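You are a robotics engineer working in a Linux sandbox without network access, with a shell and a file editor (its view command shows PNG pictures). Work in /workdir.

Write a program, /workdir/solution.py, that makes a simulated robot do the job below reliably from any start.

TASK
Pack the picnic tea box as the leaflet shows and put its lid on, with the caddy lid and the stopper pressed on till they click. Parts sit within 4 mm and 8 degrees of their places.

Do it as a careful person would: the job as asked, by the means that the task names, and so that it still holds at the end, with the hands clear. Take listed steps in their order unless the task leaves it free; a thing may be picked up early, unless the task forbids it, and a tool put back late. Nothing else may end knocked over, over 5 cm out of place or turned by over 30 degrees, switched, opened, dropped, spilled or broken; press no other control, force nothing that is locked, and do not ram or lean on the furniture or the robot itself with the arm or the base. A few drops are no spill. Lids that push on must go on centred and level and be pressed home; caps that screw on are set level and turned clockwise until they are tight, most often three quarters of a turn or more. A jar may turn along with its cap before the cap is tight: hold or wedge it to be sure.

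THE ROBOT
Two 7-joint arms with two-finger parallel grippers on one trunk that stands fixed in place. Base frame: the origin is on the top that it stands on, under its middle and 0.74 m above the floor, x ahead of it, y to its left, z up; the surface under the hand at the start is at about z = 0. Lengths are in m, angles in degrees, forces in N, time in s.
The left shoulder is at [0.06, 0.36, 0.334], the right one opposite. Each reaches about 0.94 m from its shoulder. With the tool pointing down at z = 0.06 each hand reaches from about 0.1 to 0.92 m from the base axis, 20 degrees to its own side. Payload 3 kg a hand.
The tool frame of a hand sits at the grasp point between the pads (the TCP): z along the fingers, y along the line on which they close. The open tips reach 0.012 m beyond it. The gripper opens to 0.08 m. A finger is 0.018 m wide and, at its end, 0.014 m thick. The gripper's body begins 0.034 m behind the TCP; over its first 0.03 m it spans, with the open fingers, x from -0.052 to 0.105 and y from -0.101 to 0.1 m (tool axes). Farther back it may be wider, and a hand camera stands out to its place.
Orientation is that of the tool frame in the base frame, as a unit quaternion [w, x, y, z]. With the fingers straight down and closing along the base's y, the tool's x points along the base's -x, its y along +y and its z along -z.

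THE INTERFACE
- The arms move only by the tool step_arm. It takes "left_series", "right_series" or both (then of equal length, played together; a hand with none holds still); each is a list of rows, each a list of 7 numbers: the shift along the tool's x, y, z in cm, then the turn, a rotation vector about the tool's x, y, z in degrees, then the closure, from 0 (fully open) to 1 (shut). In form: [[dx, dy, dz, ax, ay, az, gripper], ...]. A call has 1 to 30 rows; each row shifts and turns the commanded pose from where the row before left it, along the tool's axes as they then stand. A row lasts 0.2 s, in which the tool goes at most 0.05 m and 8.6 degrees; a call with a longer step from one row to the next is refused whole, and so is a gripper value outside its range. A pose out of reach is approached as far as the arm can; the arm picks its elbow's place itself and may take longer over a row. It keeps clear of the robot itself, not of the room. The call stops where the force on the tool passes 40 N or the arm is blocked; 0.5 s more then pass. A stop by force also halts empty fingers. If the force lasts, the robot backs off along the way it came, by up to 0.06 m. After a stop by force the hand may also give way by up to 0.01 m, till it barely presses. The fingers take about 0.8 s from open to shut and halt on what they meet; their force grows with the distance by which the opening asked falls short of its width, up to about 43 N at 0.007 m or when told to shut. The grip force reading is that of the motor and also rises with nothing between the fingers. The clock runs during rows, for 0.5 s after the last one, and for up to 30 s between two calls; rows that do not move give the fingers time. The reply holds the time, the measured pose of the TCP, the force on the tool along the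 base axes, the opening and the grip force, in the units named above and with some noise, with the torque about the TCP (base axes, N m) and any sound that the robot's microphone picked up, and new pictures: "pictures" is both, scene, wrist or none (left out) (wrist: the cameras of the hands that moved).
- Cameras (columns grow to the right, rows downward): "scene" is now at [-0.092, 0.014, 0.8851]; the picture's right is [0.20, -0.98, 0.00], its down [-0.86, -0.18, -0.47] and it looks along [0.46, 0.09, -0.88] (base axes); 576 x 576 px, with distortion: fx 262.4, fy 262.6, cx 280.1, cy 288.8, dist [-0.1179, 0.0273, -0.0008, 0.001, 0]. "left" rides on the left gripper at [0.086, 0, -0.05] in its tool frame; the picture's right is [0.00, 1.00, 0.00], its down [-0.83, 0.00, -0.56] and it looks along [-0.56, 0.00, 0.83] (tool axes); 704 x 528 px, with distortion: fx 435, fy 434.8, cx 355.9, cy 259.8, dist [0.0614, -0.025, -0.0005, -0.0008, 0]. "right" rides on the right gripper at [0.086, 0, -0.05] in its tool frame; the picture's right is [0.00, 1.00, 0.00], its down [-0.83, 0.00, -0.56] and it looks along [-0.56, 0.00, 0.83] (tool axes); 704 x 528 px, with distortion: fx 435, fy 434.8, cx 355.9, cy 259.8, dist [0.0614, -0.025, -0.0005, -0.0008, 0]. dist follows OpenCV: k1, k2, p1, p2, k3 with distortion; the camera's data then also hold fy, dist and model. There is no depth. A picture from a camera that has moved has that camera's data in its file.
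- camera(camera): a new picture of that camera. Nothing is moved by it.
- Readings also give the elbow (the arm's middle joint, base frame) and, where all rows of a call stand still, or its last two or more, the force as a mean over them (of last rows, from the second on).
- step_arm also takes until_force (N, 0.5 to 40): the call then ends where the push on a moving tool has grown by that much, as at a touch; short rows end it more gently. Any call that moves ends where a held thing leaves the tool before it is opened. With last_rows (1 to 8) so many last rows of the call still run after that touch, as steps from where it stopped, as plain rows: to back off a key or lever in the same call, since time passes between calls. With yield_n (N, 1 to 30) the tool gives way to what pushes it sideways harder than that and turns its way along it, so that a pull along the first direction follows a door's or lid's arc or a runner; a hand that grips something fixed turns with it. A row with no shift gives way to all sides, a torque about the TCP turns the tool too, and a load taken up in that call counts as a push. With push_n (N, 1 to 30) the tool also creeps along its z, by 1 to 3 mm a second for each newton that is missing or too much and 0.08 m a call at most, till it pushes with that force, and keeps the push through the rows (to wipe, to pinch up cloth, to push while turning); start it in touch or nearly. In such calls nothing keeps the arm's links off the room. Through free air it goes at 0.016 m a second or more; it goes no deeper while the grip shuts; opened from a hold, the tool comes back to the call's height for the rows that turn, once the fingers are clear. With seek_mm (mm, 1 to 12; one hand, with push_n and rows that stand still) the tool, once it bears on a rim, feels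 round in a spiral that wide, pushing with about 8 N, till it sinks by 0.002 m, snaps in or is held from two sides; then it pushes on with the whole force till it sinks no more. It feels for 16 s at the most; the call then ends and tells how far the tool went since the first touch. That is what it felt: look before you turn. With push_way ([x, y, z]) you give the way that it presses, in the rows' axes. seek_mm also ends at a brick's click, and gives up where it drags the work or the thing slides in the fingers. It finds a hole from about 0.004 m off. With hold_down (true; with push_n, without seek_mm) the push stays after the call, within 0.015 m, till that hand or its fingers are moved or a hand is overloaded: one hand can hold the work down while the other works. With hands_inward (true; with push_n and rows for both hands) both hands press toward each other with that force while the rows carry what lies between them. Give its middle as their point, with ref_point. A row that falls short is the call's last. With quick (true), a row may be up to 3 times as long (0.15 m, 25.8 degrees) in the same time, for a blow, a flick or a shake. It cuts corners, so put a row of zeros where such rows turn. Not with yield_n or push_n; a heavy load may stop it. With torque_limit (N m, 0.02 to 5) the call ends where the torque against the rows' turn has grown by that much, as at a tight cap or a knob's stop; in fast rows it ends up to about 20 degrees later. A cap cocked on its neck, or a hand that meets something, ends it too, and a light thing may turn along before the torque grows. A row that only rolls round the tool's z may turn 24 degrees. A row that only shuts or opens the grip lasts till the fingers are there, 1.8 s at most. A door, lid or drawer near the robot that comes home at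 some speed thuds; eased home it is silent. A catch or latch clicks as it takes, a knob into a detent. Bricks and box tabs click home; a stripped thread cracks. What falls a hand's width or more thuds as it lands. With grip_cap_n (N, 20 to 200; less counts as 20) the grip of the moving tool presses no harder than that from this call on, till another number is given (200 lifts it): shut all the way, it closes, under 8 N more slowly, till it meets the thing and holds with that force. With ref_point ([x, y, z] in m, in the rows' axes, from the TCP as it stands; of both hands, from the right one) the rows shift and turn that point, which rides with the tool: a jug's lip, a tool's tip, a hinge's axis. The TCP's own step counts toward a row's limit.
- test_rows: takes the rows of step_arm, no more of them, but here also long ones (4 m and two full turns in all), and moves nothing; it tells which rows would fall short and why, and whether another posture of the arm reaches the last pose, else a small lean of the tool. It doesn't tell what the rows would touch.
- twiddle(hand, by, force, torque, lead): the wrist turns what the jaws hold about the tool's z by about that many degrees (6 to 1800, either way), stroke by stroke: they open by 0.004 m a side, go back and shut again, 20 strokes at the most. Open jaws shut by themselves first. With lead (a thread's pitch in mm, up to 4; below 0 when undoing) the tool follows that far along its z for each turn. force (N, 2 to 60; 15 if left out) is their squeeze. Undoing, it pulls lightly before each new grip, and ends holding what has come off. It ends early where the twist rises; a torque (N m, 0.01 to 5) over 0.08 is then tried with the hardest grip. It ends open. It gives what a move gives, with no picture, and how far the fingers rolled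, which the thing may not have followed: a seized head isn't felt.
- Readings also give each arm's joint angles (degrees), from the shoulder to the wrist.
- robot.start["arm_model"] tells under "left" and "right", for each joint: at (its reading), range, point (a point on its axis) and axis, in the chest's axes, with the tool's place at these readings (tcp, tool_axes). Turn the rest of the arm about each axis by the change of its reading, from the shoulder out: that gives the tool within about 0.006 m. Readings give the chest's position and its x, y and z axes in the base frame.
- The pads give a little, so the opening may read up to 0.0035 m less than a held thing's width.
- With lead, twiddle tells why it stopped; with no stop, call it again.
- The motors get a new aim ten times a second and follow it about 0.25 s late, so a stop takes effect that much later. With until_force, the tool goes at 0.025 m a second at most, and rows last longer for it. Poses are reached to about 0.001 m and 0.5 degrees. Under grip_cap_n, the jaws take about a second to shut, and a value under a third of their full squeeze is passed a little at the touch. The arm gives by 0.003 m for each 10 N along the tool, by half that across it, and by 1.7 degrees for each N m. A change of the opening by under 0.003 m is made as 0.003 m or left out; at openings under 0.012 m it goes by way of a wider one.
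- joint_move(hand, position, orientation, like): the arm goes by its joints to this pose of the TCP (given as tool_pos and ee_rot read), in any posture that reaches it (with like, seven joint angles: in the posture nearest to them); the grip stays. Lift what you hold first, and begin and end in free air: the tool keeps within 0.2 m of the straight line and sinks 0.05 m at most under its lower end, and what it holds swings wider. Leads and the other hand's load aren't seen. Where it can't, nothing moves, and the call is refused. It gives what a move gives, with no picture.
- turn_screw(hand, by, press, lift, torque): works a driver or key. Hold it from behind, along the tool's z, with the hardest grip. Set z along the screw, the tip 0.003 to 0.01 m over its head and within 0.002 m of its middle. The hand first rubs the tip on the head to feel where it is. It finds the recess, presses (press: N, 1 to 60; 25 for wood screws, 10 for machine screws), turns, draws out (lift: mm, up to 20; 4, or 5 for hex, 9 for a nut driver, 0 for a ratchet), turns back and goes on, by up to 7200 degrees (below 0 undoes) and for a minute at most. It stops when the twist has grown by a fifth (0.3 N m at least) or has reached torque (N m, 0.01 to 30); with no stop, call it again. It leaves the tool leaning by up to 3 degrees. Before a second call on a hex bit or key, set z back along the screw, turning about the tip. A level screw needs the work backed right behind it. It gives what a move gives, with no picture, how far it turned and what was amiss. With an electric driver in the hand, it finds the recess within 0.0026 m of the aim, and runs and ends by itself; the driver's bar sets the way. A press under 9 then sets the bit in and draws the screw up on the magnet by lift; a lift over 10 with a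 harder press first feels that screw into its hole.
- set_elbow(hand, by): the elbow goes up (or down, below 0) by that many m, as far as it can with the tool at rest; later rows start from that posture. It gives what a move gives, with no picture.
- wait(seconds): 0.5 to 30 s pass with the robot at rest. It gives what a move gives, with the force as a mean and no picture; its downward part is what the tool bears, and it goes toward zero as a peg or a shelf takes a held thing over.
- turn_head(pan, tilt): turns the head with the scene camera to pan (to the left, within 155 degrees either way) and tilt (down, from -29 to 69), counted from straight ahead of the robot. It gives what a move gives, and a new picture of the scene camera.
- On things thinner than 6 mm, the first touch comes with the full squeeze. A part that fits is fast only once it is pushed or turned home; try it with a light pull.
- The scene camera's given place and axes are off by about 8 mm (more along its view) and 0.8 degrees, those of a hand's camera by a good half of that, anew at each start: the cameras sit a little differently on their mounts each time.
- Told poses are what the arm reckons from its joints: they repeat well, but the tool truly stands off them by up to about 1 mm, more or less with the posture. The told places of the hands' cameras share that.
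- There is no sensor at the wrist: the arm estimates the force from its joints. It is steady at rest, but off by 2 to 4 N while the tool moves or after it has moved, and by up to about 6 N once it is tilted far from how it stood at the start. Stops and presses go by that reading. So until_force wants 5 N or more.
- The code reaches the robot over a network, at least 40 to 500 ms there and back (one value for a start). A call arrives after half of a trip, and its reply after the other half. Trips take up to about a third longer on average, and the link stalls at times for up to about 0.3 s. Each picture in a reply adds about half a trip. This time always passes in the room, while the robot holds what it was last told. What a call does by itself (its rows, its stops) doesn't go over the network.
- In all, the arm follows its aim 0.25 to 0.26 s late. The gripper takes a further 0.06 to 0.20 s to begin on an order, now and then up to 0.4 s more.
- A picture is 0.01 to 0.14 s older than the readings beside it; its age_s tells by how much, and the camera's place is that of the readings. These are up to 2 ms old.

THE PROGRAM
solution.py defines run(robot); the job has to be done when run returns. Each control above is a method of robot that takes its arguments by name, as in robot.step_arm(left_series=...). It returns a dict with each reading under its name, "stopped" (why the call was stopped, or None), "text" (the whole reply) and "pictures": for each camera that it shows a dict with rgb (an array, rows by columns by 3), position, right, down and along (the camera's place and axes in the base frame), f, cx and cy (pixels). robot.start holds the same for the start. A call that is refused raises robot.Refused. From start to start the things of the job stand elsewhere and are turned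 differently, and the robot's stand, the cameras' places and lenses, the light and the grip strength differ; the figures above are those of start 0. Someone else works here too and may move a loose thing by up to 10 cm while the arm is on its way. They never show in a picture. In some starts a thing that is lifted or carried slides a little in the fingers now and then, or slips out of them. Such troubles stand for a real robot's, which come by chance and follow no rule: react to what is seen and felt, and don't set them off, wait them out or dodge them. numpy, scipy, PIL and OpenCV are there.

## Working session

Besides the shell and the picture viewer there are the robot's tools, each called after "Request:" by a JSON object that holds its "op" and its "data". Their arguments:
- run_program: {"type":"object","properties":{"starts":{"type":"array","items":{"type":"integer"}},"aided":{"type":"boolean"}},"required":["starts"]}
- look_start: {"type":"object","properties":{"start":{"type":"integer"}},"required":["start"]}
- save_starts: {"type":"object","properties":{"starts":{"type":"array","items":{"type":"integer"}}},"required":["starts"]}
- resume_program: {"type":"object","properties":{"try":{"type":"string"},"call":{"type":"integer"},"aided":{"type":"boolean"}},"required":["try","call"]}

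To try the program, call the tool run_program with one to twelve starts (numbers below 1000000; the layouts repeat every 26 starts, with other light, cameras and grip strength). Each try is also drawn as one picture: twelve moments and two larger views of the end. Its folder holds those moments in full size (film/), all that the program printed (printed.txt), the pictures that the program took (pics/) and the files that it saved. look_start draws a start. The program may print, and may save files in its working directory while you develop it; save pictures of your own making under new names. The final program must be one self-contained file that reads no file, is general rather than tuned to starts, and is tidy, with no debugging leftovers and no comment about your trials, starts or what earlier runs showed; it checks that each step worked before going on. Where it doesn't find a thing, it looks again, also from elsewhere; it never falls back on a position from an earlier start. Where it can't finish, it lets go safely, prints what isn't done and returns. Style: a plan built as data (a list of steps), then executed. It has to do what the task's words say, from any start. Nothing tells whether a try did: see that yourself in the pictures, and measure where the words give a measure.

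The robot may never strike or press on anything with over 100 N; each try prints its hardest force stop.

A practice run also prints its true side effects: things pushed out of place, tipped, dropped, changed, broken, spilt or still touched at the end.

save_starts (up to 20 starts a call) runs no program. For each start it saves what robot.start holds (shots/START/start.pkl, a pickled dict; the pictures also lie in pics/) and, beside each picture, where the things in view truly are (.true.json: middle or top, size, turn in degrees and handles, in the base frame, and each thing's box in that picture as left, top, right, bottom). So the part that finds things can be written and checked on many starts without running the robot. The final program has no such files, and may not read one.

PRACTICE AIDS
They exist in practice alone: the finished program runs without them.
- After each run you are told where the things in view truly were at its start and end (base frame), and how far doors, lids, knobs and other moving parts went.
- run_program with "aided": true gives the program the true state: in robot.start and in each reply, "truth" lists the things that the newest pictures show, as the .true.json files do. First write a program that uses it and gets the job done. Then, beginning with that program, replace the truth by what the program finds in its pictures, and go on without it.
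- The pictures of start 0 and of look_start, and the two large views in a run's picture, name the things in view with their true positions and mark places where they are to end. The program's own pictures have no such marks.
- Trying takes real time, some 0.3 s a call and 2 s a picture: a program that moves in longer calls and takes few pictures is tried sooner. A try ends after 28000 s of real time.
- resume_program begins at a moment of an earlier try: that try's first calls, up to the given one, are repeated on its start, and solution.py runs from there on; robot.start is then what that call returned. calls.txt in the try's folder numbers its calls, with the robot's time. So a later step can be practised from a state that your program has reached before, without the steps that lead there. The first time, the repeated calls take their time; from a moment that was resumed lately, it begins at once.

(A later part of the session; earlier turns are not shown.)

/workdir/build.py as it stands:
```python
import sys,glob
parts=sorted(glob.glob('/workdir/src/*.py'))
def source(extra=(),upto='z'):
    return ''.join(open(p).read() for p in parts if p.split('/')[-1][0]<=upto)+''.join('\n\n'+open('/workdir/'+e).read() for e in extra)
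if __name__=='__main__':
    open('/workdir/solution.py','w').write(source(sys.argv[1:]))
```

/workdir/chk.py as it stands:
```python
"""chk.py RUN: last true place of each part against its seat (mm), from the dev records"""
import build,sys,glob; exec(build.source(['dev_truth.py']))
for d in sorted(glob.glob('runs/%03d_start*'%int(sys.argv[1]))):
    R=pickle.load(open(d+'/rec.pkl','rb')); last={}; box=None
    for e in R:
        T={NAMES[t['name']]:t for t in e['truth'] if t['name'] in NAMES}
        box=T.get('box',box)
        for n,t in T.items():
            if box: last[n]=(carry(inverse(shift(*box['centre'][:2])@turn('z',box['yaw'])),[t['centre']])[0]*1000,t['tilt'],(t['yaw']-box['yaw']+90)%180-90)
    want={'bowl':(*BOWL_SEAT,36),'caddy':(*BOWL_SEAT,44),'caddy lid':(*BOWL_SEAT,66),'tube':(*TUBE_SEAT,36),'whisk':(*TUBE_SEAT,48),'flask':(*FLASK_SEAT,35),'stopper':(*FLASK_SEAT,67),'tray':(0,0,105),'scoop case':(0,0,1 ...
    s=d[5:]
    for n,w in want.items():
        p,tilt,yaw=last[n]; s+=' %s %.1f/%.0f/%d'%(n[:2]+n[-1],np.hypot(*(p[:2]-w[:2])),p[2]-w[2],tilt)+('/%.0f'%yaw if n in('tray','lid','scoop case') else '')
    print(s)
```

Request:
{"op": "run_program", "data": {"starts": [65,66,67,68,69,70,71,72,73,74,76,77], "aided": true}}

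```text
start 65: the program ran to its end; ended at 872 s after 396 calls; force stops 0; side effects: none; picture: runs/022_start65/film.png
truly, at the start (base frame, m): picnic tea box middle [0.425, -0.178, 0.046], turned 91.0 degrees; picnic tea bowl middle [0.108, -0.197, 0.029], turned -91.0 degrees; red tea caddy middle [0.445, -0.427, 0.022], turned 2.0 degrees; brown whisk tube middle [0.23, -0.236, 0.029], turned -63.0 degrees; picnic whisk middle [0.285, -0.317, 0.037], turned -111.0 degrees; inner tea tray middle [0.457, 0.185, 0.019], turned 38.0 degrees; tea scoop case middle [0.446, -0.48, 0.008], turned 0.0 degrees; tea box lid middle [0.176, 0.062, 0.017], turned 78.0 degrees; red caddy lid middle [0.38, -0.716, 0.009], turned 79.0 degrees; straw stopper middle [0.515, -0.368, 0.009], turned 42.0 degrees; tea box leaflet middle [0.662, -0.243, 0.133], turned -89.0 degrees
truly, at the end (base frame, m): picnic tea box middle [0.427, -0.177, 0.046], turned 90.0 degrees; picnic tea bowl middle [0.426, -0.215, 0.036], turned -169.0 degrees; red tea caddy middle [0.424, -0.215, 0.044], turned 31.0 degrees; brown whisk tube middle [0.396, -0.12, 0.036], turned -167.0 degrees; picnic whisk middle [0.395, -0.12, 0.048], turned -96.0 degrees; inner tea tray middle [0.426, -0.177, 0.105], turned 90.0 degrees; tea scoop case middle [0.427, -0.177, 0.103], turned 90.0 degrees; tea box lid middle [0.426, -0.176, 0.135], turned 90.0 degrees; red caddy lid middle [0.424, -0.215, 0.066], turned 107.0 degrees
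the stopper is not where it was

start 66: the program ran to its end; ended at 1090 s after 518 calls; force stops 0; side effects: none; picture: runs/022_start66/film.png
truly, at the start (base frame, m): picnic tea box middle [0.347, -0.191, 0.046], turned -9.0 degrees; picnic tea bowl middle [0.373, -0.413, 0.029], turned -176.0 degrees; red tea caddy middle [0.538, -0.374, 0.022], turned -101.0 degrees; brown whisk tube middle [0.189, -0.65, 0.029], turned 130.0 degrees; picnic whisk middle [0.424, -0.541, 0.037], turned -159.0 degrees; blue sweet flask middle [0.101, -0.504, 0.028], turned -131.0 degrees; inner tea tray middle [0.514, 0.137, 0.019], turned -66.0 degrees; tea scoop case middle [0.579, -0.563, 0.008], turned 108.0 degrees; tea box lid middle [0.236, 0.074, 0.017], turned -120.0 degrees; red caddy lid middle [0.187, -0.289, 0.009], turned -19.0 degrees; straw stopper middle [0.242, -0.524, 0.009], turned 108.0 degrees; tea box leaflet middle [0.689, -0.25, 0.133], turned -90.0 degrees
truly, at the end (base frame, m): picnic tea box middle [0.35, -0.16, 0.046], turned -7.0 degrees; inner tea tray middle [0.349, -0.16, 0.105], turned -7.0 degrees; tea scoop case middle [0.349, -0.161, 0.103], turned 173.0 degrees; tea box lid middle [0.349, -0.16, 0.135], turned 173.0 degrees
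the bowl is not where it was
no hand can get at the caddy lid
no hand can get at the caddy lid
the tray slipped out of the fingers

start 67: the program ran to its end; ended at 786 s after 390 calls; force stops 0; side effects: none; picture: runs/022_start67/film.png
truly, at the start (base frame, m): picnic tea box middle [0.344, -0.123, 0.046], turned 80.0 degrees; picnic tea bowl middle [0.141, -0.083, 0.029], turned -68.0 degrees; red tea caddy middle [0.49, -0.354, 0.022], turned -126.0 degrees; brown whisk tube middle [0.28, -0.396, 0.029], turned 146.0 degrees; picnic whisk middle [0.287, -0.316, 0.037], turned -85.0 degrees; blue sweet flask middle [0.507, -0.196, 0.028], turned -34.0 degrees; inner tea tray middle [0.504, 0.184, 0.019], turned 156.0 degrees; tea scoop case middle [0.54, -0.489, 0.008], turned -163.0 degrees; tea box lid middle [0.238, 0.254, 0.017], turned 127.0 degrees; red caddy lid middle [0.406, -0.394, 0.009], turned 33.0 degrees; straw stopper middle [0.504, -0.278, 0.009], turned -2.0 degrees; tea box leaflet middle [0.661, -0.155, 0.133], turned -90.0 degrees
truly, at the end (base frame, m): picnic tea box middle [0.343, -0.123, 0.046], turned 80.0 degrees; blue sweet flask middle [0.381, -0.071, 0.035], turned 79.0 degrees; inner tea tray middle [0.343, -0.123, 0.105], turned -100.0 degrees; tea box lid middle [0.343, -0.124, 0.135], turned 80.0 degrees; straw stopper middle [0.381, -0.071, 0.067], turned 124.0 degrees
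the flask slipped out of the fingers

start 68: the program ran to its end; ended at 988 s after 465 calls; force stops 0; side effects: none; picture: runs/022_start68/film.png
truly, at the start (base frame, m): picnic tea box middle [0.19, 0.153, 0.046], turned -155.0 degrees; picnic tea bowl middle [0.308, -0.104, 0.029], turned 106.0 degrees; red tea caddy middle [0.192, -0.19, 0.022], turned 94.0 degrees; brown whisk tube middle [0.566, -0.309, 0.029], turned -98.0 degrees; picnic whisk middle [0.193, -0.254, 0.037], turned 140.0 degrees; blue sweet flask middle [0.354, -0.222, 0.028], turned -22.0 degrees; inner tea tray middle [0.448, 0.137, 0.019], turned -78.0 degrees; tea scoop case middle [0.441, -0.114, 0.008], turned -74.0 degrees; tea box lid middle [0.342, 0.473, 0.017], turned 3.0 degrees; red caddy lid middle [0.145, -0.067, 0.009], turned 66.0 degrees; straw stopper middle [0.467, -0.246, 0.009], turned -66.0 degrees; tea box leaflet middle [0.689, 0.05, 0.133], turned -90.0 degrees
truly, at the end (base frame, m): picnic tea box middle [0.189, 0.153, 0.046], turned -155.0 degrees; inner tea tray middle [0.189, 0.152, 0.105], turned -155.0 degrees; tea box lid middle [0.189, 0.152, 0.135], turned 25.0 degrees
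the caddy lid is not where it was
the left hand fell short
the left hand fell short
the left hand fell short
the left hand fell short
the left hand fell short
no hand can get at the place of the flask

start 69: the program ran to its end; ended at 767 s after 350 calls; force stops 0; side effects: none; picture: runs/022_start69/film.png
truly, at the start (base frame, m): picnic tea box middle [0.421, 0.184, 0.046], turned -78.0 degrees; picnic tea bowl middle [0.322, -0.096, 0.029], turned -97.0 degrees; red tea caddy middle [0.097, -0.197, 0.022], turned 40.0 degrees; brown whisk tube middle [0.424, -0.091, 0.029], turned 95.0 degrees; picnic whisk middle [0.33, -0.372, 0.037], turned 30.0 degrees; blue sweet flask middle [0.209, 0.015, 0.028], turned -124.0 degrees; inner tea tray middle [0.297, 0.447, 0.019], turned 151.0 degrees; tea scoop case middle [0.561, -0.278, 0.008], turned -134.0 degrees; tea box lid middle [0.213, 0.199, 0.017], turned 74.0 degrees; red caddy lid middle [0.209, -0.111, 0.009], turned 73.0 degrees; straw stopper middle [0.351, 0.018, 0.009], turned -47.0 degrees; tea box leaflet middle [0.649, 0.082, 0.133], turned -91.0 degrees
truly, at the end (base frame, m): picnic tea box middle [0.42, 0.184, 0.046], turned -79.0 degrees; inner tea tray middle [0.42, 0.183, 0.105], turned 101.0 degrees; tea box lid middle [0.419, 0.183, 0.135], turned 101.0 degrees
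no hand can get at the caddy

start 70: the program ran to its end; ended at 1003 s after 447 calls; force stops 0; side effects: none; picture: runs/022_start70/film.png
truly, at the start (base frame, m): picnic tea box middle [0.288, 0.093, 0.046], turned 7.0 degrees; picnic tea bowl middle [0.282, -0.063, 0.029], turned -83.0 degrees; red tea caddy middle [0.391, -0.223, 0.022], turned -168.0 degrees; brown whisk tube middle [0.082, -0.141, 0.029], turned -147.0 degrees; picnic whisk middle [0.234, -0.346, 0.037], turned 34.0 degrees; blue sweet flask middle [0.489, -0.26, 0.028], turned 170.0 degrees; inner tea tray middle [0.581, 0.332, 0.019], turned -2.0 degrees; tea scoop case middle [0.452, -0.109, 0.008], turned -145.0 degrees; tea box lid middle [0.302, 0.348, 0.017], turned 23.0 degrees; red caddy lid middle [0.098, 0.068, 0.009], turned 1.0 degrees; straw stopper middle [0.385, -0.361, 0.009], turned 1.0 degrees; tea box leaflet middle [0.663, 0.024, 0.133], turned -95.0 degrees
truly, at the end (base frame, m): picnic tea box middle [0.289, 0.092, 0.046], turned 6.0 degrees; inner tea tray middle [0.29, 0.092, 0.105], turned -174.0 degrees; tea scoop case middle [0.29, 0.092, 0.103], turned -174.0 degrees; tea box lid middle [0.291, 0.092, 0.135], turned 6.0 degrees
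the left hand fell short
the left hand fell short
the stopper is not where it was

start 71: the program ran to its end; ended at 715 s after 354 calls; force stops 0; side effects: none; picture: runs/022_start71/film.png
truly, at the start (base frame, m): picnic tea box middle [0.401, -0.104, 0.046], turned -1.0 degrees; picnic tea bowl middle [0.249, -0.413, 0.029], turned -133.0 degrees; red tea caddy middle [0.455, -0.243, 0.022], turned -57.0 degrees; brown whisk tube middle [0.345, -0.268, 0.029], turned 78.0 degrees; picnic whisk middle [0.418, -0.612, 0.037], turned 42.0 degrees; inner tea tray middle [0.52, 0.273, 0.019], turned -67.0 degrees; tea scoop case middle [0.486, -0.447, 0.008], turned -31.0 degrees; tea box lid middle [0.269, 0.197, 0.017], turned -173.0 degrees; red caddy lid middle [0.156, -0.129, 0.009], turned -105.0 degrees; straw stopper middle [0.481, -0.546, 0.009], turned 147.0 degrees; tea box leaflet middle [0.689, -0.15, 0.133], turned -90.0 degrees
truly, at the end (base frame, m): picnic tea box middle [0.402, -0.105, 0.046], turned -2.0 degrees; picnic tea bowl middle [0.362, -0.101, 0.036], turned 178.0 degrees; red tea caddy middle [0.363, -0.101, 0.044], turned -59.0 degrees; brown whisk tube middle [0.461, -0.076, 0.036], turned 0.0 degrees; picnic whisk middle [0.461, -0.077, 0.048], turned 85.0 degrees; blue sweet flask middle [0.459, -0.136, 0.035], turned 98.0 degrees; inner tea tray middle [0.402, -0.104, 0.105], turned 178.0 degrees; tea box lid middle [0.403, -0.105, 0.135], turned 178.0 degrees; red caddy lid middle [0.363, -0.101, 0.066], turned -78.0 degrees

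start 72: the program ran to its end; ended at 831 s after 416 calls; force stops 0; side effects: none; picture: runs/022_start72/film.png
truly, at the start (base frame, m): picnic tea box middle [0.376, 0.014, 0.046], turned -66.0 degrees; picnic tea bowl middle [0.186, -0.245, 0.029], turned 34.0 degrees; red tea caddy middle [0.482, -0.335, 0.022], turned -89.0 degrees; brown whisk tube middle [0.363, -0.256, 0.029], turned 140.0 degrees; picnic whisk middle [0.171, -0.07, 0.037], turned -3.0 degrees; blue sweet flask middle [0.324, -0.381, 0.028], turned -170.0 degrees; inner tea tray middle [0.49, 0.292, 0.019], turned -20.0 degrees; tea scoop case middle [0.43, -0.211, 0.008], turned -101.0 degrees; tea box lid middle [0.154, 0.177, 0.017], turned -77.0 degrees; straw stopper middle [0.376, -0.529, 0.009], turned -58.0 degrees; tea box leaflet middle [0.639, -0.1, 0.133], turned -90.0 degrees
truly, at the end (base frame, m): picnic tea box middle [0.375, 0.012, 0.046], turned -66.0 degrees; inner tea tray middle [0.375, 0.013, 0.105], turned -66.0 degrees; tea scoop case middle [0.375, 0.013, 0.103], turned -66.0 degrees; tea box lid middle [0.374, 0.014, 0.135], turned -66.0 degrees
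the stopper did not click
the tray is not where it was

start 73: the program ran to its end; ended at 923 s after 453 calls; force stops 0; side effects: none; picture: runs/022_start73/film.png
truly, at the start (base frame, m): picnic tea box middle [0.342, -0.189, 0.046], turned -86.0 degrees; picnic tea bowl middle [0.233, -0.436, 0.029], turned 118.0 degrees; brown whisk tube middle [0.157, -0.23, 0.029], turned 6.0 degrees; picnic whisk middle [0.503, -0.163, 0.037], turned -106.0 degrees; inner tea tray middle [0.558, 0.129, 0.019], turned 82.0 degrees; tea scoop case middle [0.569, -0.552, 0.008], turned 168.0 degrees; tea box lid middle [0.183, 0.079, 0.017], turned -99.0 degrees; red caddy lid middle [0.379, -0.666, 0.009], turned 51.0 degrees; straw stopper middle [0.447, -0.542, 0.009], turned 49.0 degrees; tea box leaflet middle [0.65, -0.242, 0.133], turned -90.0 degrees
truly, at the end (base frame, m): picnic tea box middle [0.341, -0.19, 0.046], turned -87.0 degrees; inner tea tray middle [0.342, -0.19, 0.105], turned 93.0 degrees; tea scoop case middle [0.342, -0.188, 0.103], turned 93.0 degrees; tea box lid middle [0.341, -0.189, 0.135], turned -87.0 degrees
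the bowl slipped out of the fingers

start 74: the program ran to its end; ended at 940 s after 445 calls; force stops 0; side effects: none; picture: runs/022_start74/film.png
truly, at the start (base frame, m): picnic tea box middle [0.351, 0.194, 0.046], turned -120.0 degrees; picnic tea bowl middle [0.191, -0.067, 0.029], turned 15.0 degrees; red tea caddy middle [0.172, 0.177, 0.022], turned -166.0 degrees; brown whisk tube middle [0.417, 0.014, 0.029], turned -107.0 degrees; picnic whisk middle [0.572, -0.098, 0.037], turned 1.0 degrees; blue sweet flask middle [0.517, 0.224, 0.028], turned -18.0 degrees; inner tea tray middle [0.509, 0.567, 0.019], turned 92.0 degrees; tea scoop case middle [0.378, -0.308, 0.008], turned -170.0 degrees; tea box lid middle [0.258, 0.472, 0.017], turned 152.0 degrees; red caddy lid middle [0.176, -0.292, 0.009], turned -179.0 degrees; straw stopper middle [0.261, -0.252, 0.009], turned 174.0 degrees; tea box leaflet middle [0.68, 0.154, 0.133], turned -91.0 degrees
truly, at the end (base frame, m): picnic tea box middle [0.35, 0.196, 0.046], turned -121.0 degrees; inner tea tray middle [0.349, 0.197, 0.105], turned -121.0 degrees; tea box lid middle [0.349, 0.197, 0.135], turned -121.0 degrees
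the caddy slipped out of the fingers
the caddy does not sit properly
no hand can get at the caddy
the caddy does not sit properly

start 76: the program ran to its end; ended at 762 s after 368 calls; force stops 0; side effects: none; picture: runs/022_start76/film.png
truly, at the start (base frame, m): picnic tea box middle [0.387, 0.16, 0.046], turned 13.0 degrees; picnic tea bowl middle [0.166, 0.114, 0.029], turned 107.0 degrees; red tea caddy middle [0.267, -0.353, 0.022], turned 65.0 degrees; brown whisk tube middle [0.486, -0.128, 0.029], turned -135.0 degrees; picnic whisk middle [0.291, -0.241, 0.037], turned -34.0 degrees; blue sweet flask middle [0.152, -0.208, 0.028], turned 178.0 degrees; inner tea tray middle [0.554, 0.439, 0.019], turned 92.0 degrees; tea scoop case middle [0.508, -0.285, 0.008], turned -11.0 degrees; tea box lid middle [0.287, 0.45, 0.017], turned 88.0 degrees; red caddy lid middle [0.196, -0.06, 0.009], turned 144.0 degrees; straw stopper middle [0.386, -0.105, 0.009], turned 173.0 degrees; tea box leaflet middle [0.687, 0.031, 0.133], turned -90.0 degrees
truly, at the end (base frame, m): picnic tea box middle [0.391, 0.16, 0.046], turned 13.0 degrees; inner tea tray middle [0.39, 0.16, 0.105], turned -167.0 degrees; tea box lid middle [0.39, 0.16, 0.135], turned 13.0 degrees

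start 77: the program ran to its end; ended at 1707 s after 718 calls; force stops 0; side effects: none; picture: runs/022_start77/film.png
truly, at the start (base frame, m): picnic tea box middle [0.467, 0.013, 0.046], turned 79.0 degrees; picnic tea bowl middle [0.13, -0.157, 0.029], turned 170.0 degrees; red tea caddy middle [0.192, -0.005, 0.022], turned 106.0 degrees; brown whisk tube middle [0.291, 0.149, 0.029], turned 177.0 degrees; picnic whisk middle [0.268, 0.002, 0.037], turned -107.0 degrees; blue sweet flask middle [0.251, -0.344, 0.028], turned 79.0 degrees; inner tea tray middle [0.542, 0.357, 0.019], turned -81.0 degrees; tea scoop case middle [0.355, -0.145, 0.008], turned 13.0 degrees; tea box lid middle [0.224, 0.3, 0.017], turned 86.0 degrees; red caddy lid middle [0.293, -0.464, 0.009], turned 39.0 degrees; straw stopper middle [0.384, -0.3, 0.009], turned 13.0 degrees; tea box leaflet middle [0.667, -0.066, 0.133], turned -90.0 degrees
truly, at the end (base frame, m): picnic tea box middle [0.468, 0.011, 0.046], turned 79.0 degrees; inner tea tray middle [0.468, 0.011, 0.105], turned 79.0 degrees; tea box lid middle [0.468, 0.011, 0.135], turned 78.0 degrees
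the bowl slipped out of the fingers
the stopper slipped out of the fingers
the stopper is nowhere to be seen
the stopper is nowhere to be seen
the stopper is nowhere to be seen
the stopper is nowhere to be seen
```

```bash
cd /workdir; python chk.py 22; echo; grep -c "" runs/022_start*/printed.txt | tr '\n' ' '; echo; sed -n '/stopper slipped/,$p' runs/022_start77/log.txt | grep -E "accept|SETBACK|WIPE|STEP|EXAM" | sed 's/  */ /g' | head -50; ./lg 22_77 'STEP stopper' 'stopper slipped' | tail -22
```

```text
022_start65 bol 2.2/0/0 cay 3.6/0/0 cad 3.6/0/0 tue 1.0/0/0 whk 1.4/0/0 flk 2.2/0/0 str 2.2/0/0 try 1.0/0/0/0 sce 0.0/0/0/0 lid 1.4/0/0/0
022_start66 bol 0.7/0/0 cay 1.2/0/0 cad 1.2/0/0 tue 1.8/0/0 whk 3.2/0/0 flk 0.9/0/0 str 0.9/0/0 try 1.0/0/0/0 sce 1.4/0/0/0 lid 1.0/0/0/0
022_start67 bol 2.1/0/0 cay 2.1/0/0 cad 2.1/0/0 tue 2.2/0/0 whk 2.2/0/0 flk 0.6/0/0 str 0.6/0/0 try 0.0/0/0/0 sce 0.0/0/0/0 lid 1.0/0/0/0
022_start68 bol 0.3/0/0 cay 1.3/0/0 cad 1.3/0/0 tue 1.7/0/0 whk 2.2/0/0 flk 1.8/0/0 str 1.8/0/0 try 1.0/0/0/0 sce 1.0/0/0/0 lid 1.0/0/0/0
022_start69 bol 1.4/0/0 cay 1.3/0/0 cad 1.3/0/0 tue 1.1/0/0 whk 1.1/0/0 flk 1.5/0/0 str 1.5/0/0 try 1.0/0/0/0 sce 1.0/0/0/0 lid 1.4/0/0/0
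022_start70 bol 2.1/0/0 cay 2.8/0/0 cad 2.8/0/0 tue 1.8/0/0 whk 2.2/0/0 flk 0.4/0/0 str 0.4/0/0 try 1.0/0/0/0 sce 1.0/0/0/0 lid 2.0/0/0/0
022_start71 bol 2.6/0/0 cay 2.8/0/0 cad 2.8/0/0 tue 0.1/0/0 whk 1.0/0/0 flk 0.0/0/0 str 0.0/0/0 try 1.0/0/0/0 sce 1.4/0/0/0 lid 1.0/0/0/0
022_start72 bol 2.0/0/0 cay 2.7/0/0 cad 2.7/0/0 tue 0.6/0/0 whk 0.6/0/0 flk 1.8/0/0 str 1.8/0/0 try 1.0/0/0/0 sce 1.0/0/0/0 lid 2.2/0/0/0
022_start73 bol 2.1/0/0 cay 3.1/0/0 cad 3.1/0/0 tue 1.7/0/0 whk 2.0/0/0 flk 1.0/0/0 str 1.0/0/0 try 1.0/0/0/0 sce 2.2/0/0/0 lid 1.0/0/0/0
022_start74 bol 1.4/0/0 cay 1.6/0/0 cad 1.6/0/0 tue 0.4/0/0 whk 0.4/0/0 flk 1.1/0/0 str 1.1/0/0 try 1.4/0/0/0 sce 1.4/0/0/0 lid 1.4/0/0/0
022_start76 bol 1.0/0/0 cay 0.0/0/0 cad 0.0/0/0 tue 1.6/0/0 whk 1.5/0/0 flk 1.2/0/0 str 1.2/0/0 try 1.0/0/0/0 sce 0.0/0/0/0 lid 1.0/0/0/0
022_start77 bol 2.3/0/0 cay 1.3/0/0 cad 1.3/0/0 tue 1.2/0/0 whk 0.4/0/0 flk 1.5/0/0 str 1.5/0/0 try 0.0/0/0/0 sce 2.2/0/0/-1 lid 0.0/0/0/-1

runs/022_start65/printed.txt:1 runs/022_start66/printed.txt:4 runs/022_start67/printed.txt:1 runs/022_start68/printed.txt:7 runs/022_start69/printed.txt:1 runs/022_start70/printed.txt:3 runs/022_start71/printed.txt:0 runs/022_start72/printed.txt:2 runs/022_start73/printed.txt:1 runs/022_start74/printed.txt:4 runs/022_start76/printed.txt:0 runs/022_start77/printed.txt:6 
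!!! SETBACK Lost('the stopper slipped out of the fingers')
 accept stopper 0.93 err [305.2 125.2 -13.5] tilt 90.0/0
 WIPE True
 accept stopper 0.92 err [305.3 123.6 -13.5] tilt 90.0/0
 accept stopper 0.88 err [305.3 123.6 -13.5] tilt 90.0/0
 accept stopper 1.01 err [-369.9 435.3 -13.5] tilt 90.0/0
 accept stopper 0.72 err [-402.1 428.8 -13.5] tilt 90.0/0
!!! SETBACK Setback('the stopper is nowhere to be seen')
 accept stopper 1.07 err [ 26.7 399.3 -13.5] tilt 90.0/0
 accept stopper 0.45 err [ 35.9 394.6 -13.5] tilt 90.0/0
 WIPE True
 accept stopper 0.95 err [ 29. 399.5 -13.5] tilt 90.0/0
 accept stopper 0.49 err [ 36.4 397.6 -13.5] tilt 90.0/0
 accept stopper 0.87 err [299. 132.6 -13.5] tilt 90.0/0
 accept stopper 1.06 err [-369.9 435.7 -13.5] tilt 90.0/0
 accept stopper 0.58 err [-376. 437.1 -13.5] tilt 90.0/0
!!! SETBACK Setback('the stopper is nowhere to be seen')
 accept stopper 0.90 err [305.9 124.6 -13.5] tilt 90.0/0
 WIPE True
 accept stopper 0.94 err [302.6 125.2 -13.5] tilt 90.0/0
 accept stopper 0.88 err [302.4 125.2 -13.5] tilt 90.0/0
 accept stopper 0.93 err [-373.8 353. -13.5] tilt 90.0/0
!!! SETBACK Setback('the stopper is nowhere to be seen')
 accept stopper 0.92 err [300.1 133.1 -13.5] tilt 90.0/0
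 WIPE True
 accept stopper 0.93 err [305.3 126.4 -13.5] tilt 90.0/0
 accept stopper 0.89 err [305.3 126.4 -13.5] tilt 90.0/0
 accept stopper 1.16 err [-381.3 355.7 -13.5] tilt 90.0/0
 accept stopper 0.67 err [-375.7 353.2 -13.5] tilt 90.0/0
!!! SETBACK Setback('the stopper is nowhere to be seen')
 accept stopper 0.93 err [307.6 126.5 -13.5] tilt 90.0/0
 WIPE False
=== STEP stopper 610 1503s
=== STEP tray 642 1571s
 EXAMINE tray level 0.82 mv 1.0 0.82/539 xy 1.3 dz 1.1 seat err [0.2 0.6 0. ] tilt 0.0/0 dyaw -0.1
=== STEP scoop case 667 1618s
 EXAMINE scoop case level 0.60 mv 1.5 0.61/75 xy 1.7 dz 0.2 seat err [ 0. 1.8 -0.5] tilt 0.0/0 dyaw 0.7
=== STEP lid 690 1655s
 EXAMINE lid level 0.93 mv 0.4 0.93/220 xy 1.7 dz 1.3 seat err [ 0.8 -0.1 -0.2] tilt 0.0/0 dyaw 0.8
255 539s l 1 p [376.7 -295.5 15.8] F [-0.8 -0.4 -1.3] w 15.8 g 30 
256 540s l 3 p [376.6 -295.6 28.3] F [-0.1 0.2 -2.3] w 15.8 g 30 
257 543s l 9 p [376.1 -294.2 200. ] F [-1.2 -1.2 -3.3] w 15.8 g 30 
260 548s l 1 p [369.5 -389.6 200. ] F [-4. -0.9 -0.3] w 15.8 g 30 
261 554s l 29 uf8 p [369.4 -388.2 57.2] F [-3.3 -1.3 -1.3] w 15.8 g 30 
262 559s l 21 uf6 p [369.4 -389. 31.5] F [-4. -1.6 -1. ] w 15.8 g 30 STOP r21: touch 
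 LOWER stopper [0.4 0.1 0.8]
 INSERT stopper stand True [0.4 0.1 0.8]
 release stopper z 7.8 in box [-419.4 22.5 7.8]
263 560s l 1 p [369.3 -389.1 31.5] F [-4.3 -1.4 -0.9] w 28.8 g 0 
264 562s l 5 p [369.3 -388.8 51.7] F [-4. 1.6 -0.7] w 28.8 g 0 
265 564s l 8 p [369.7 -389. 199.5] F [-3.3 0. -2.7] w 28.8 g 0 
=== STEP stopper 265 564s
 plan stopper left lean 10 to 10 score 9.6 (0.0, 0.0) 1s
268 570s l 1 p [366.4 -394.9 200.4] F [-2.6 -0.7 -0.7] w 28.8 g 0 
270 pic stand True 0.96/82 mv [0.3 0.1] 
271 574s l 7 p [366.6 -394.4 65.5] F [-0.9 -0.5 -1. ] w 28.8 g 0 
273 pic still stand True 0.89/72
274 577s l 7 uf8 p [366. -395.4 33.3] F [-1.8 -1.1 -0.7] w 28.8 g 0 
275 578s l 1 p [366. -395.3 33.1] F [-1.7 -1.2 -0.9] w 16.1 g 30 
276 580s l 3 p [366. -395.7 45.2] F [-0.5 -1.1 -2.3] w 16.1 g 31 
277 581s l 8 p [365.5 -394.9 128.6] F [-1.4 0.2 -0.7] w 0.0 g 23 STOP r5: the held thing left the tool; the commanded pose is now the measured one 
```

```bash
cd /workdir && grep -B9 -n "WIPE" runs/022_start77/log.txt | sed -e 's/  */ /g' | cut -c1-200 | sed -n '1,10p;12,22p;45,60p'; grep -n "accept stand\|refit stand" runs/022_start77/log.txt
```

```text
354-296 632s join l 0 p [ 260.1 -102.5 394.2] F [-1.9 -0.6 -1.8] w 12.0 g 0 
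355-297 635s join l 0 p [ 366.7 -349.2 199.7] F [-1.1 0.8 -1.4] w 12.0 g 0 
356-298 636s step l 1 p [ 366.9 -349.4 199.8] F [-1.9 0.1 -1.6] w 9.6 g 0 
357-299 643s step l 30 {'until_force': 8} p [ 366.2 -349.2 52.6] F [-0.6 -1.7 -1.1] w 9.6 g 0 
358-300 644s step l 5 {'until_force': 8} p [ 366.8 -350.2 33.3] F [-2.8 -1.5 -1.1] w 9.6 g 0 
359-301 649s step l 30 {'until_force': 8} p [ 366.1 -380.8 33.6] F [-2.1 2. -0.2] w 9.6 g 1 left hand out of reach, approached as far as the arm can: row 19 (row 19: the arm is stretched; short by 0.0
360-302 650s step l 30 {'until_force': 8} p [ 365.8 -380.9 33.8] F [-1.3 3.5 0.3] w 9.8 g 1 left hand out of reach, approached as far as the arm can: row 2 (row 2: the arm is stretched; short by 0.004
361- off [-0.2 59. 1.2] 0.2
362-303 652s step l 9 p [ 365. -382.5 199.8] F [-2.4 -1.1 -1. ] w 9.6 g 0 
363: WIPE True
426-373 845s join l 0 p [ 259.2 -103. 394.5] F [-0.8 0. -0.6] w 9.6 g 0 
427-374 847s join l 0 p [ 366.1 -350.4 199.8] F [-1.5 -1.5 0.2] w 9.6 g 0 
428-375 848s step l 1 p [ 366.1 -350.3 199.9] F [-1.4 -1.6 0. ] w 9.6 g 0 
429-376 855s step l 30 {'until_force': 8} p [ 365.9 -349.8 53. ] F [-0.3 1. -1.1] w 9.6 g 0 
430-377 856s step l 5 {'until_force': 8} p [ 366.7 -349.6 32.4] F [-1.5 1.6 0.5] w 9.6 g 0 
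431-378 861s step l 30 {'until_force': 8} p [ 365.4 -380.4 32.4] F [-2.1 1.6 -2.7] w 9.6 g 0 left hand out of reach, approached as far as the arm can: row 17 (row 17: the arm is stretched; short by 0.
432-379 862s step l 30 {'until_force': 8} p [ 365.7 -380.9 33.3] F [-0.4 4.2 -1.7] w 9.8 g 1 left hand out of reach, approached as far as the arm can: row 4 (row 4: the arm is stretched; short by 0.00
433- off [-0.3 59. 0.7] 0.2
434-380 864s step l 9 p [ 365.3 -382. 199.2] F [-2.2 0.5 -0.8] w 9.6 g 0 
435: WIPE True
--
640-602 1481s join l 0 p [553. 254.3 395.7] F [-0.9 -0.1 -0.9] w 9.6 g 0 
641-603 1484s join l 0 p [ 259.1 -103.1 395. ] F [-0.1 1.1 -0.7] w 9.6 g 0 
642-604 1486s join l 0 p [ 365.7 -350.2 199.9] F [ 0.4 0.4 -0.5] w 9.6 g 0 
643-605 1487s step l 1 p [ 365.8 -349.9 200. ] F [ 1.9 -0.2 -0.1] w 9.6 g 0 
644-606 1494s step l 30 {'until_force': 8} p [ 365.9 -349.6 52.7] F [-1.2 -1.6 -2.4] w 9.6 g 0 
645-607 1495s step l 5 {'until_force': 8} p [ 366.6 -350. 33. ] F [ 0.6 0. -1. ] w 9.6 g 0 
646-608 1499s step l 30 {'until_force': 8} p [ 365.6 -380. 33.7] F [-0.4 -1. -1.2] w 9.6 g 0 STOP stopped in row 17 (left hand): touch left hand out of reach, approached as far as the arm can: row 17 
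647-609 1500s step l 2 p [ 366.1 -349.8 31.8] F [-1.5 -0.5 -1.7] w 9.6 g 0 
648-610 1503s step l 9 p [ 366.1 -349.3 199.7] F [-1. 1. -2.3] w 9.6 g 0 
649: WIPE False
46:   accept stand 1.76 
290:   refit stand True 0.98/150 mv [ 0.9 -0.8] 
327:   refit stand True 0.96/82 mv [0.3 0.1] 
655:   refit stand True 0.89/82 mv [-0.6 -0.2] 
```

```bash
cd /workdir && ./lg 22_68 'STEP flask' 'STEP stopper' 220 | head -70
```

```text
=== STEP flask 290 609s
 plan flask None 4s
!!! SETBACK Setback('no hand can get at the place of the flask')
=== STEP flask 290 609s
 plan flask right lean 10 to 10 score 8.4 (0.0, 0.0) 1s
297 635s r 1 p [355. -223.1 200. ] F [-0.4 0.8 -0.7] w 31.7 g 0 
299 pic flask True 0.89/138 mv [-0. 0.3] err [0.9 -0.2 0.1] tilt 0.0/0
300 639s r 6 p [355.8 -221.9 86.9] F [2. 0.9 -1. ] w 31.7 g 0 
302 pic still flask True 0.86/129
303 642s r 6 uf8 p [354.9 -221.8 57.1] F [0.3 1.1 -0.8] w 31.7 g 0 
304 644s r 1 p [354.8 -221.8 57. ] F [0.2 1. -0.8] w 20.2 g 29 
305 645s r 4 p [354.8 -222.1 69.1] F [-1.1 0.3 -2.4] w 20.2 g 29 
306 647s r 7 p [354.3 -222.5 199.4] F [-0.6 0.3 -1.6] w 20.2 g 29 
309 pic box True 0.68/205 mv [0.2 0.4] err [0.3 0.7 0. ] tilt 0.0/0 dyaw -0.0
310 654s r 1 p [124.8 155. 199.8] F [0.3 -0.6 -0.9] w 20.0 g 29 
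311 659s r 23 uf8 p [125.2 155.5 85.9] F [-1.2 -0.6 -0.3] w 20.0 g 29 
312 663s r 18 uf6 p [125.3 154.8 64.3] F [-1.6 0.8 0.9] w 20.0 g 29 STOP r17: touch 
 LOWER flask [-1.1 0.2 0.2]
 INSERT flask box True [-1.1 0.2 0.2]
 release flask z 7.2 in box [57.3 -28.1 7.2]
313 664s r 1 p [125.3 154.8 64.3] F [-1.8 1.3 0.2] w 32.1 g 0 
314 666s r 5 p [125.3 154.6 83.9] F [0.6 2.1 -2. ] w 32.1 g 0 
315 668s r 6 p [125.2 154.3 199.9] F [0.2 0.2 -1. ] w 32.1 g 0 
318 pic box True 0.80/298 mv [-0.2 -0.1] err [0.1 0.6 0. ] tilt 0.0/0 dyaw -0.2
 EXAMINE flask level 0.86 mv 1.2 0.85/141 xy 2.2 dz 0.4 seat err [-0.7 1.7 0.1] tilt 0.0/0
```

```bash
cd /workdir && for s in 68 70; do echo == $s; grep -B5 "SETBACK Setback('the left hand fell short" runs/022_start$s/log.txt | sed -e 's/  */ /g' -e 's/left hand out of reach, approached as far as the arm can/OOR/' | cut -c1-330 | head -44; grep -n "STEP\|plan \|SETBACK" runs/022_start$s/log.txt | cut -d: -f2- | cut -c1-70 | tr '\n' ';' | cut -c1-1500; done
```

```text
== 68
142 357s step l 1 p [ 74.9 -125.5 199.3] F [0.3 0. 1.2] w 56.3 g 0 
143 358s step l 1 p [ 75.2 -125.1 198.9] F [0.4 0.2 1.6] w 56.3 g 0 OOR: row 1 (row 1: the arm would meet the robot's body; short by 0.007 m and 3.0 degrees) 
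 off [ 0.2 6.8 -1.1] 2.7
144 359s step l 1 p [ 75.4 -126. 198.9] F [0.3 0.5 1.5] w 56.3 g 0 OOR: row 1 (row 1: the arm would meet the robot's body; short by 0.006 m and 2.0 degrees) 
 off [ 0.4 5.9 -1.1] 2.7
!!! SETBACK Setback('the left hand fell short')
--
164 379s step l 1 p [ 76.7 -133.6 207.5] F [-0.4 -0.1 1.9] w 56.3 g 0 
165 380s step l 1 p [ 76.7 -133.6 207.5] F [-0.4 -0.1 1.9] w 56.3 g 0 OOR: row 1 (row 1: the arm would meet the robot's body; short by 0.008 m and 1.0 degrees) 
 off [ 1.7 -1.7 7.5] 1.3
166 381s step l 1 p [ 76.7 -133.6 207.5] F [-0.5 -0.1 1.8] w 56.3 g 0 OOR: row 1 (row 1: the arm would meet the robot's body; short by 0.008 m and 1.0 degrees) 
 off [ 1.7 -1.7 7.5] 1.3
!!! SETBACK Setback('the left hand fell short')
--
172 389s step l 1 p [ 76.6 -132.8 205.1] F [-0.3 -1.8 0.5] w 56.3 g 0 
173 390s step l 1 p [ 76.6 -133. 205.3] F [-0.3 -1.8 0.5] w 56.3 g 0 OOR: row 1 (row 1: the arm would meet the robot's body; short by 0.006 m and 1.0 degrees) 
 off [ 1.6 -1.1 5.3] 1.2
174 391s step l 1 p [ 76.6 -133. 205.3] F [-0.3 -1.7 0.6] w 56.3 g 0 OOR: row 1 (row 1: the arm would meet the robot's body; short by 0.006 m and 1.0 degrees) 
 off [ 1.6 -1.1 5.3] 1.2
!!! SETBACK Setback('the left hand fell short')
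--
187 406s step l 1 p [ 79.3 -133.8 206.6] F [ 1.2 -2.4 1. ] w 56.3 g 0 
188 407s step l 1 p [ 79.2 -133.9 206.7] F [ 0.9 -2.4 1.3] w 56.3 g 0 OOR: row 1 (row 1: the arm would meet the robot's body; short by 0.008 m and 3.0 degrees) 
 off [ 4.2 -2. 6.7] 2.6
189 408s step l 1 p [ 79.2 -133.9 206.7] F [ 0.9 -2.5 1.3] w 56.3 g 0 OOR: row 1 (row 1: the arm would meet the robot's body; short by 0.008 m and 3.0 degrees) 
 off [ 4.2 -2. 6.7] 2.6
!!! SETBACK Setback('the left hand fell short')
--
202 424s step l 1 p [ 76.1 -133.2 205.7] F [-1.6 -0.4 1. ] w 56.3 g 0 
203 425s step l 1 p [ 76.1 -133.3 205.5] F [-1.6 -0.5 0.9] w 56.3 g 0 OOR: row 1 (row 1: the arm would meet the robot's body; short by 0.006 m and 1.0 degrees) 
 off [ 1.1 -1.4 5.5] 1.4
204 426s step l 1 p [ 76.2 -133.2 204.5] F [-1.6 -0.5 1.3] w 56.3 g 0 OOR: row 1 (row 1: the arm would meet the robot's body; short by 0.005 m and 1.0 degrees) 
 off [ 1.2 -1.3 4.5] 1.4
!!! SETBACK Setback('the left hand fell short')
=== STEP bowl 47 122s;   plan bowl right lean 2 to 2 score 10.8 (0.0, 0.0)  2s;=== STEP caddy 74 209s;   plan caddy left lean 10 to 10 score 7.6 (0.0, 0.0)  2s;=== STEP caddy lid 105 278s;   plan caddy lid right lean 0 to 0 score 9.4 (0.0, 0.0)  1s;!!! SETBACK Lost('the caddy lid is not where it was');=== STEP caddy lid 136 345s;   plan caddy lid left lean 10 to 10 score 7.9 (0.0, 0.0)  3s;!!! SETBACK Setback('the left hand fell short');=== STEP caddy lid 144 359s;   plan caddy lid left lean 10 to 10 score 7.6 (0.0, 0.0)  3s;!!! SETBACK Setback('the left hand fell short');=== STEP caddy lid 166 381s;   plan caddy lid left lean 10 to 10 score 7.5 (0.0, 0.0)  3s;!!! SETBACK Setback('the left hand fell short');=== STEP caddy lid 174 391s;   plan caddy lid left lean 10 to 10 score 7.5 (0.0, 0.0)  4s;!!! SETBACK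 Setback('the left hand fell short');=== STEP caddy lid 189 408s;   plan caddy lid left lean 10 to 10 score 7.9 (0.0, 0.0)  5s;!!! SETBACK Setback('the left hand fell short');=== STEP caddy lid 204 426s;   plan caddy lid left lean 20 to 20 score 7.6 (0.0, 0.0)  5s;=== STEP tube 228 477s;   plan tube right lean 0 to 0 score 10.6 (0.0, 0.0)  2s;=== STEP whisk 257 536s;   plan whisk left lean 20 to 20 score 8.8 (0.0, 0.0)  2s;=== STEP flask 290 609s;   plan flask None 4s;!!! SETBACK Setback('no hand can get at the place of the flask');=== STEP flask 290 609s;   plan flask right lean 10 to 10 score 8.4 (0.0, 0.0)  1s;=== STEP stopper 318 671s;   plan stopper left lean 24 to 66 
== 70
 refit tube True 0.93/69 mv [1.4 0.6] err [1.2 0.5 0.2] tilt 0.0/0
134 331s step l 6 p [ 99.7 -141.1 199.5] F [-0.7 1.3 0.5] w 17.4 g 0 OOR: row 1 (row 1: the arm would meet the robot's body; short by 0.018 m and 0.0 degrees) 
 off [ -1.2 -0.6 111.1] 0.4
135 332s step l 6 p [ 99.7 -141.1 199.5] F [-0.8 1.3 0.5] w 17.4 g 0 OOR: row 1 (row 1: the arm would meet the robot's body; short by 0.019 m and 0.0 degrees) 
 off [ -1.2 -0.6 111.1] 0.4
!!! SETBACK Setback('the left hand fell short')
--
 refit tube True 0.93/69 mv [-0.1 -0.4] err [1. 0.1 0.2] tilt 0.0/0
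148 365s step l 6 p [ 101.3 -140.7 200. ] F [-1.4 1.3 1. ] w 17.4 g 0 OOR: row 1 (row 1: the arm would meet the robot's body; short by 0.019 m and 0.0 degrees) 
 off [ 0.6 0.2 111.6] 0.1
149 366s step l 6 p [ 101.3 -140.7 200. ] F [-1.3 1.3 1.1] w 17.4 g 0 OOR: row 1 (row 1: the arm would meet the robot's body; short by 0.019 m and 0.0 degrees) 
 off [ 0.6 0.2 111.6] 0.1
!!! SETBACK Setback('the left hand fell short')
=== STEP bowl 47 126s;   plan bowl right lean 2 to 2 score 10.9 (0.0, 0.0)  2s;=== STEP caddy 70 194s;   plan caddy right lean 0 to 0 score 9.9 (0.0, 0.0)  1s;=== STEP caddy lid 93 236s;   plan caddy lid right lean 10 to 10 score 8.8 (0.0, 0.0)  1s;=== STEP tube 115 280s;   plan tube None 7s;   plan tube left lean 20 to 20 score 9.8 (0.0, 0.0)  6s;!!! SETBACK Setback('the left hand fell short');=== STEP tube 135 332s;   plan tube None 9s;   plan tube left lean 20 to 20 score 9.9 (0.0, 0.0)  8s;!!! SETBACK Setback('the left hand fell short');=== STEP tube 149 366s;   plan tube None 9s;   plan tube left lean 20 to 20 score 9.9 (0.0, 0.0)  7s;=== STEP tube 169 419s;   plan tube left lean 0 to 0 score 10.7 (0.0, 0.0)  2s;=== STEP whisk 192 460s;   plan whisk left lean 20 to 20 score 9.4 (0.0, 0.0)  2s;=== STEP flask 218 512s;   plan flask left lean 0 to 0 score 10.0 (0.0, 0.0)  1s;=== STEP stopper 243 559s;   plan stopper None 3s;   plan stopper right lean 0 to 0 score 11.1 (24, 0.0)  2s;!!! SETBACK Lost('the stopper is not where it was');=== STEP stopper 274 631s;   plan stopper None 3s;   plan stopper left lean 20 to 20 score 10.2 (24, 0.0)  4s;=== STEP stopper 299 690s;   plan stopper right lean 24 to 66 score 8.2 (24, 0.0)  3s;=== STEP stopper 328 760s;   plan stopper left lean 0 to 0 score 9.8 (0.0, 0.0)  1s;=== STEP tray 362 834s;   plan tray left lean 0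 to 0 score 11.8 (0.0, 0.0)  1s;=== STEP scoop case 387 880s;   plan scoop case right lean 0 to 0 score 10.7 (0, 0.0)  1s;
```

```bash
cd /workdir && grep -E "^ *(13[7-9]|14[0-3]|16[0-5]|17[01]) " runs/022_start68/calls.txt | cut -c1-330; grep -E "^ *(12[89]|13[0-4]|14[3-8]|15[5-9]|16[0-2]) " runs/022_start70/calls.txt | cut -c1-330; grep -c "meet the robot's body" runs/0{15,17,19,22}_start*/log.txt | grep -v ":0"; grep -h -o "the arm would meet[^;]*;" runs/0{15,17,19,22}_start*/log.txt | sort | uniq -c
```

```text
137 350.5 s step_arm
138 352.3 s step_arm
139 354.5 s step_arm
140 355.8 s step_arm
141 357.1 s step_arm
142 358.0 s step_arm
143 359.0 s step_arm
160 379.3 s step_arm
161 380.2 s step_arm
162 381.1 s step_arm
163 385.4 s step_arm
164 386.3 s step_arm
165 387.3 s step_arm
170 396.1 s step_arm
171 397.0 s step_arm
128 322.6 s step_arm
129 324.5 s step_arm
130 326.4 s step_arm
131 328.1 s step_arm
132 329.7 s step_arm
133 330.7 s step_arm
134 331.7 s step_arm
143 361.3 s step_arm
144 362.9 s step_arm
145 363.8 s step_arm
146 364.9 s step_arm
147 365.8 s step_arm
148 383.8 s joint_move
155 393.6 s wait
156 393.8 s camera
157 396.3 s step_arm
158 397.7 s step_arm
159 399.2 s step_arm
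160 401.4 s step_arm
161 403.7 s joint_move
162 404.7 s step_arm
runs/017_start2/log.txt:2
runs/019_start40/log.txt:2
runs/022_start68/log.txt:10
runs/022_start70/log.txt:4
     18 the arm would meet the robot's body;
```

```bash
cd /workdir && ./lg 22_68 'caddy lid is not where' 'STEP tube' 260 | sed -n 1,50p | cut -c1-260; grep -h "REFUSED" runs/022_start{68,70}/log.txt | cut -c1-420 | head -12
```

```text
!!! SETBACK Lost('the caddy lid is not where it was')
127 pic accept caddy lid 1.56 err [0.3 0.4 0.4] tilt 0.0/0
136 pic accept caddy lid 1.70 err [-1. 0.1 0.4] tilt 0.0/0
=== STEP caddy lid 136 345s
 plan caddy lid left lean 10 to 10 score 7.9 (0.0, 0.0) 3s
137 joint_move REFUSED it found no way there; nothing moved [75. -131.9 200. ] [53.2 -1. 35. 144.6 7.6 26.8 -23.3]
138 350s l 1 p [81.5 -95.3 199.1] F [1.3 0. -0.7] w 56.3 g 0 
139 352s l 1 p [79.8 -103.5 197.5] F [1.6 1.3 0.2] w 56.3 g 0 
140 354s l 1 p [75.9 -111.1 197.7] F [0.8 0.3 2.6] w 56.3 g 0 
141 356s l 1 p [75.8 -118.1 197.5] F [-0.4 0.4 -0.4] w 56.3 g 0 
142 357s l 1 p [74.9 -125.5 199.3] F [0.3 0. 1.2] w 56.3 g 0 
143 358s l 1 p [75.2 -125.1 198.9] F [0.4 0.2 1.6] w 56.3 g 0 left hand out of reach, approached as far as the arm can: row 1 (row 1: the arm would meet the robot's body; short by 0.007 m and 3.0 degrees) 
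 off [0.2 6.8 -1.1] 2.7
144 359s l 1 p [75.4 -126. 198.9] F [0.3 0.5 1.5] w 56.3 g 0 left hand out of reach, approached as far as the arm can: row 1 (row 1: the arm would meet the robot's body; short by 0.006 m and 2.0 degrees) 
 off [0.4 5.9 -1.1] 2.7
!!! SETBACK Setback('the left hand fell short')
=== STEP caddy lid 144 359s
 plan caddy lid left lean 10 to 10 score 7.6 (0.0, 0.0) 3s
145 joint_move REFUSED it found no way there; nothing moved [75.7 -131.8 213.8] [113.4 -2.9 -25.7 144.2 2.9 28.9 -19.1]
146 363s l 1 p [75.5 -127.1 202.7] F [0.1 0.3 1. ] w 56.3 g 0 
147 364s l 1 p [75.1 -128.8 205.1] F [-0.2 0.8 -0.1] w 56.3 g 0 
148 365s l 1 p [75.2 -129.6 208. ] F [-0.1 0.3 0.9] w 56.3 g 0 
149 366s l 1 p [76.8 -130.3 209.9] F [0.5 0.4 0.8] w 56.3 g 0 
150 367s l 1 p [75.5 -130.4 212.6] F [0.7 -0.1 1.5] w 56.3 g 0 
151 368s l 1 p [75.6 -132.4 213.6] F [0.3 -0.2 2.3] w 56.3 g 0 
152 joint_move REFUSED it found no way there; nothing moved [76.3 -133.3 212.8] [66. -2.6 22.1 144.4 6.9 28. -22.4]
153 369s l 1 p [75.5 -133.9 220.4] F [1.3 -0.5 1. ] w 56.3 g 0 
154 370s l 1 p [77.6 -134.8 222.2] F [0.5 0.8 0.7] w 56.3 g 0 
155 371s l 1 p [77.7 -134.9 223.1] F [1. 1. 1.] w 56.3 g 0 
156 372s l 1 p [76.5 -135.1 222.1] F [1. 0.8 1.2] w 56.3 g 0 
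157 373s l 1 p [77.6 -135.2 218. ] F [0.1 0.1 1.9] w 56.3 g 0 
158 374s l 1 p [75.8 -132.7 212.6] F [-0.3 -0.9 1.6] w 56.3 g 0 
159 joint_move REFUSED it found no way there; nothing moved [75. -131.9 200. ] [18.5 -2.2 70. 144.5 10.8 27.1 -25.6]
160 375s l 1 p [76.9 -135. 220.7] F [-0.3 -1.7 0.9] w 56.3 g 0 
161 376s l 1 p [76.6 -136.2 222.6] F [0.1 -1.7 1.6] w 56.3 g 0 
162 377s l 1 p [77.8 -136. 221.4] F [-0.8 -1.5 2.4] w 56.3 g 0 
163 378s l 1 p [77.5 -134. 215.4] F [-0.3 0. 2. ] w 56.3 g 0 
164 379s l 1 p [76.7 -133.6 207.5] F [-0.4 -0.1 1.9] w 56.3 g 0 
165 380s l 1 p [76.7 -133.6 207.5] F [-0.4 -0.1 1.9] w 56.3 g 0 left hand out of reach, approached as far as the arm can: row 1 (row 1: the arm would meet the robot's body; short by 0.008 m and 1.0 degrees) 
 off [1.7 -1.7 7.5] 1.3
166 381s l 1 p [76.7 -133.6 207.5] F [-0.5 -0.1 1.8] w 56.3 g 0 left hand out of reach, approached as far as the arm can: row 1 (row 1: the arm would meet the robot's body; short by 0.008 m and 1.0 degrees) 
 off [1.7 -1.7 7.5] 1.3
!!! SETBACK Setback('the left hand fell short')
=== STEP caddy lid 166 381s
 plan caddy lid left lean 10 to 10 score 7.5 (0.0, 0.0) 3s
167 joint_move REFUSED it found no way there; nothing moved [75. -131.9 200. ] [88. -0.8 -0. 144.6 6.5 26.7 -22.5]
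168 385s l 1 p [78.1 -134. 211.1] F [-0.1 -0.3 1.1] w 56.3 g 0 
169 386s l 1 p [76.7 -135.1 213.6] F [0.1 -0.1 -0.6] w 56.3 g 0 
170 387s l 1 p [78.1 -135.1 211.3] F [0. 0.7 0.8] w 56.3 g 0 
171 388s l 1 p [77.4 -134. 209.7] F [0.3 -1. 0.9] w 56.3 g 0 
137 joint_move REFUSED it found no way there; nothing moved [  75.  -131.9  200. ] [ 53.2  -1.   35.  144.6   7.6  26.8 -23.3]
145 joint_move REFUSED it found no way there; nothing moved [  75.7 -131.8  213.8] [113.4  -2.9 -25.7 144.2   2.9  28.9 -19.1]
152 joint_move REFUSED it found no way there; nothing moved [  76.3 -133.3  212.8] [ 66.   -2.6  22.1 144.4   6.9  28.  -22.4]
159 joint_move REFUSED it found no way there; nothing moved [  75.  -131.9  200. ] [ 18.5  -2.2  70.  144.5  10.8  27.1 -25.6]
167 joint_move REFUSED it found no way there; nothing moved [  75.  -131.9  200. ] [ 88.   -0.8  -0.  144.6   6.5  26.7 -22.5]
175 joint_move REFUSED it found no way there; nothing moved [  79.8 -135.7  217. ] [106.2  -2.9 -18.9 144.3   3.3  27.6 -28.3]
182 joint_move REFUSED it found no way there; nothing moved [  75.  -131.9  200. ] [ 52.8  -0.6  35.  143.7  11.8  28.8 -42.1]
190 joint_move REFUSED it found no way there; nothing moved [  77.8 -134.2  209.5] [101.1  -1.8 -13.5 144.3   4.9  27.6 -28.4]
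197 joint_move REFUSED it found no way there; nothing moved [  75.  -131.9  200. ] [ 53.2  -1.   35.  144.6   7.6  26.8 -23.3]
126 joint_move REFUSED it found no way there; nothing moved [  99.5 -141.1  200. ] [ 86.1  -0.4  -0.  149.2   6.8  11.3 -10.3]
140 joint_move REFUSED it found no way there; nothing moved [ 100.9 -140.5  200. ] [ 51.2  -0.6  35.  149.3   8.3  11.3 -11.6]
286 joint_move REFUSED it found no way there; nothing moved [ 538.5 -324.9  200. ] [  56.4   54.1   -0.    60.2  -11.8   48.2 -147.1]
```

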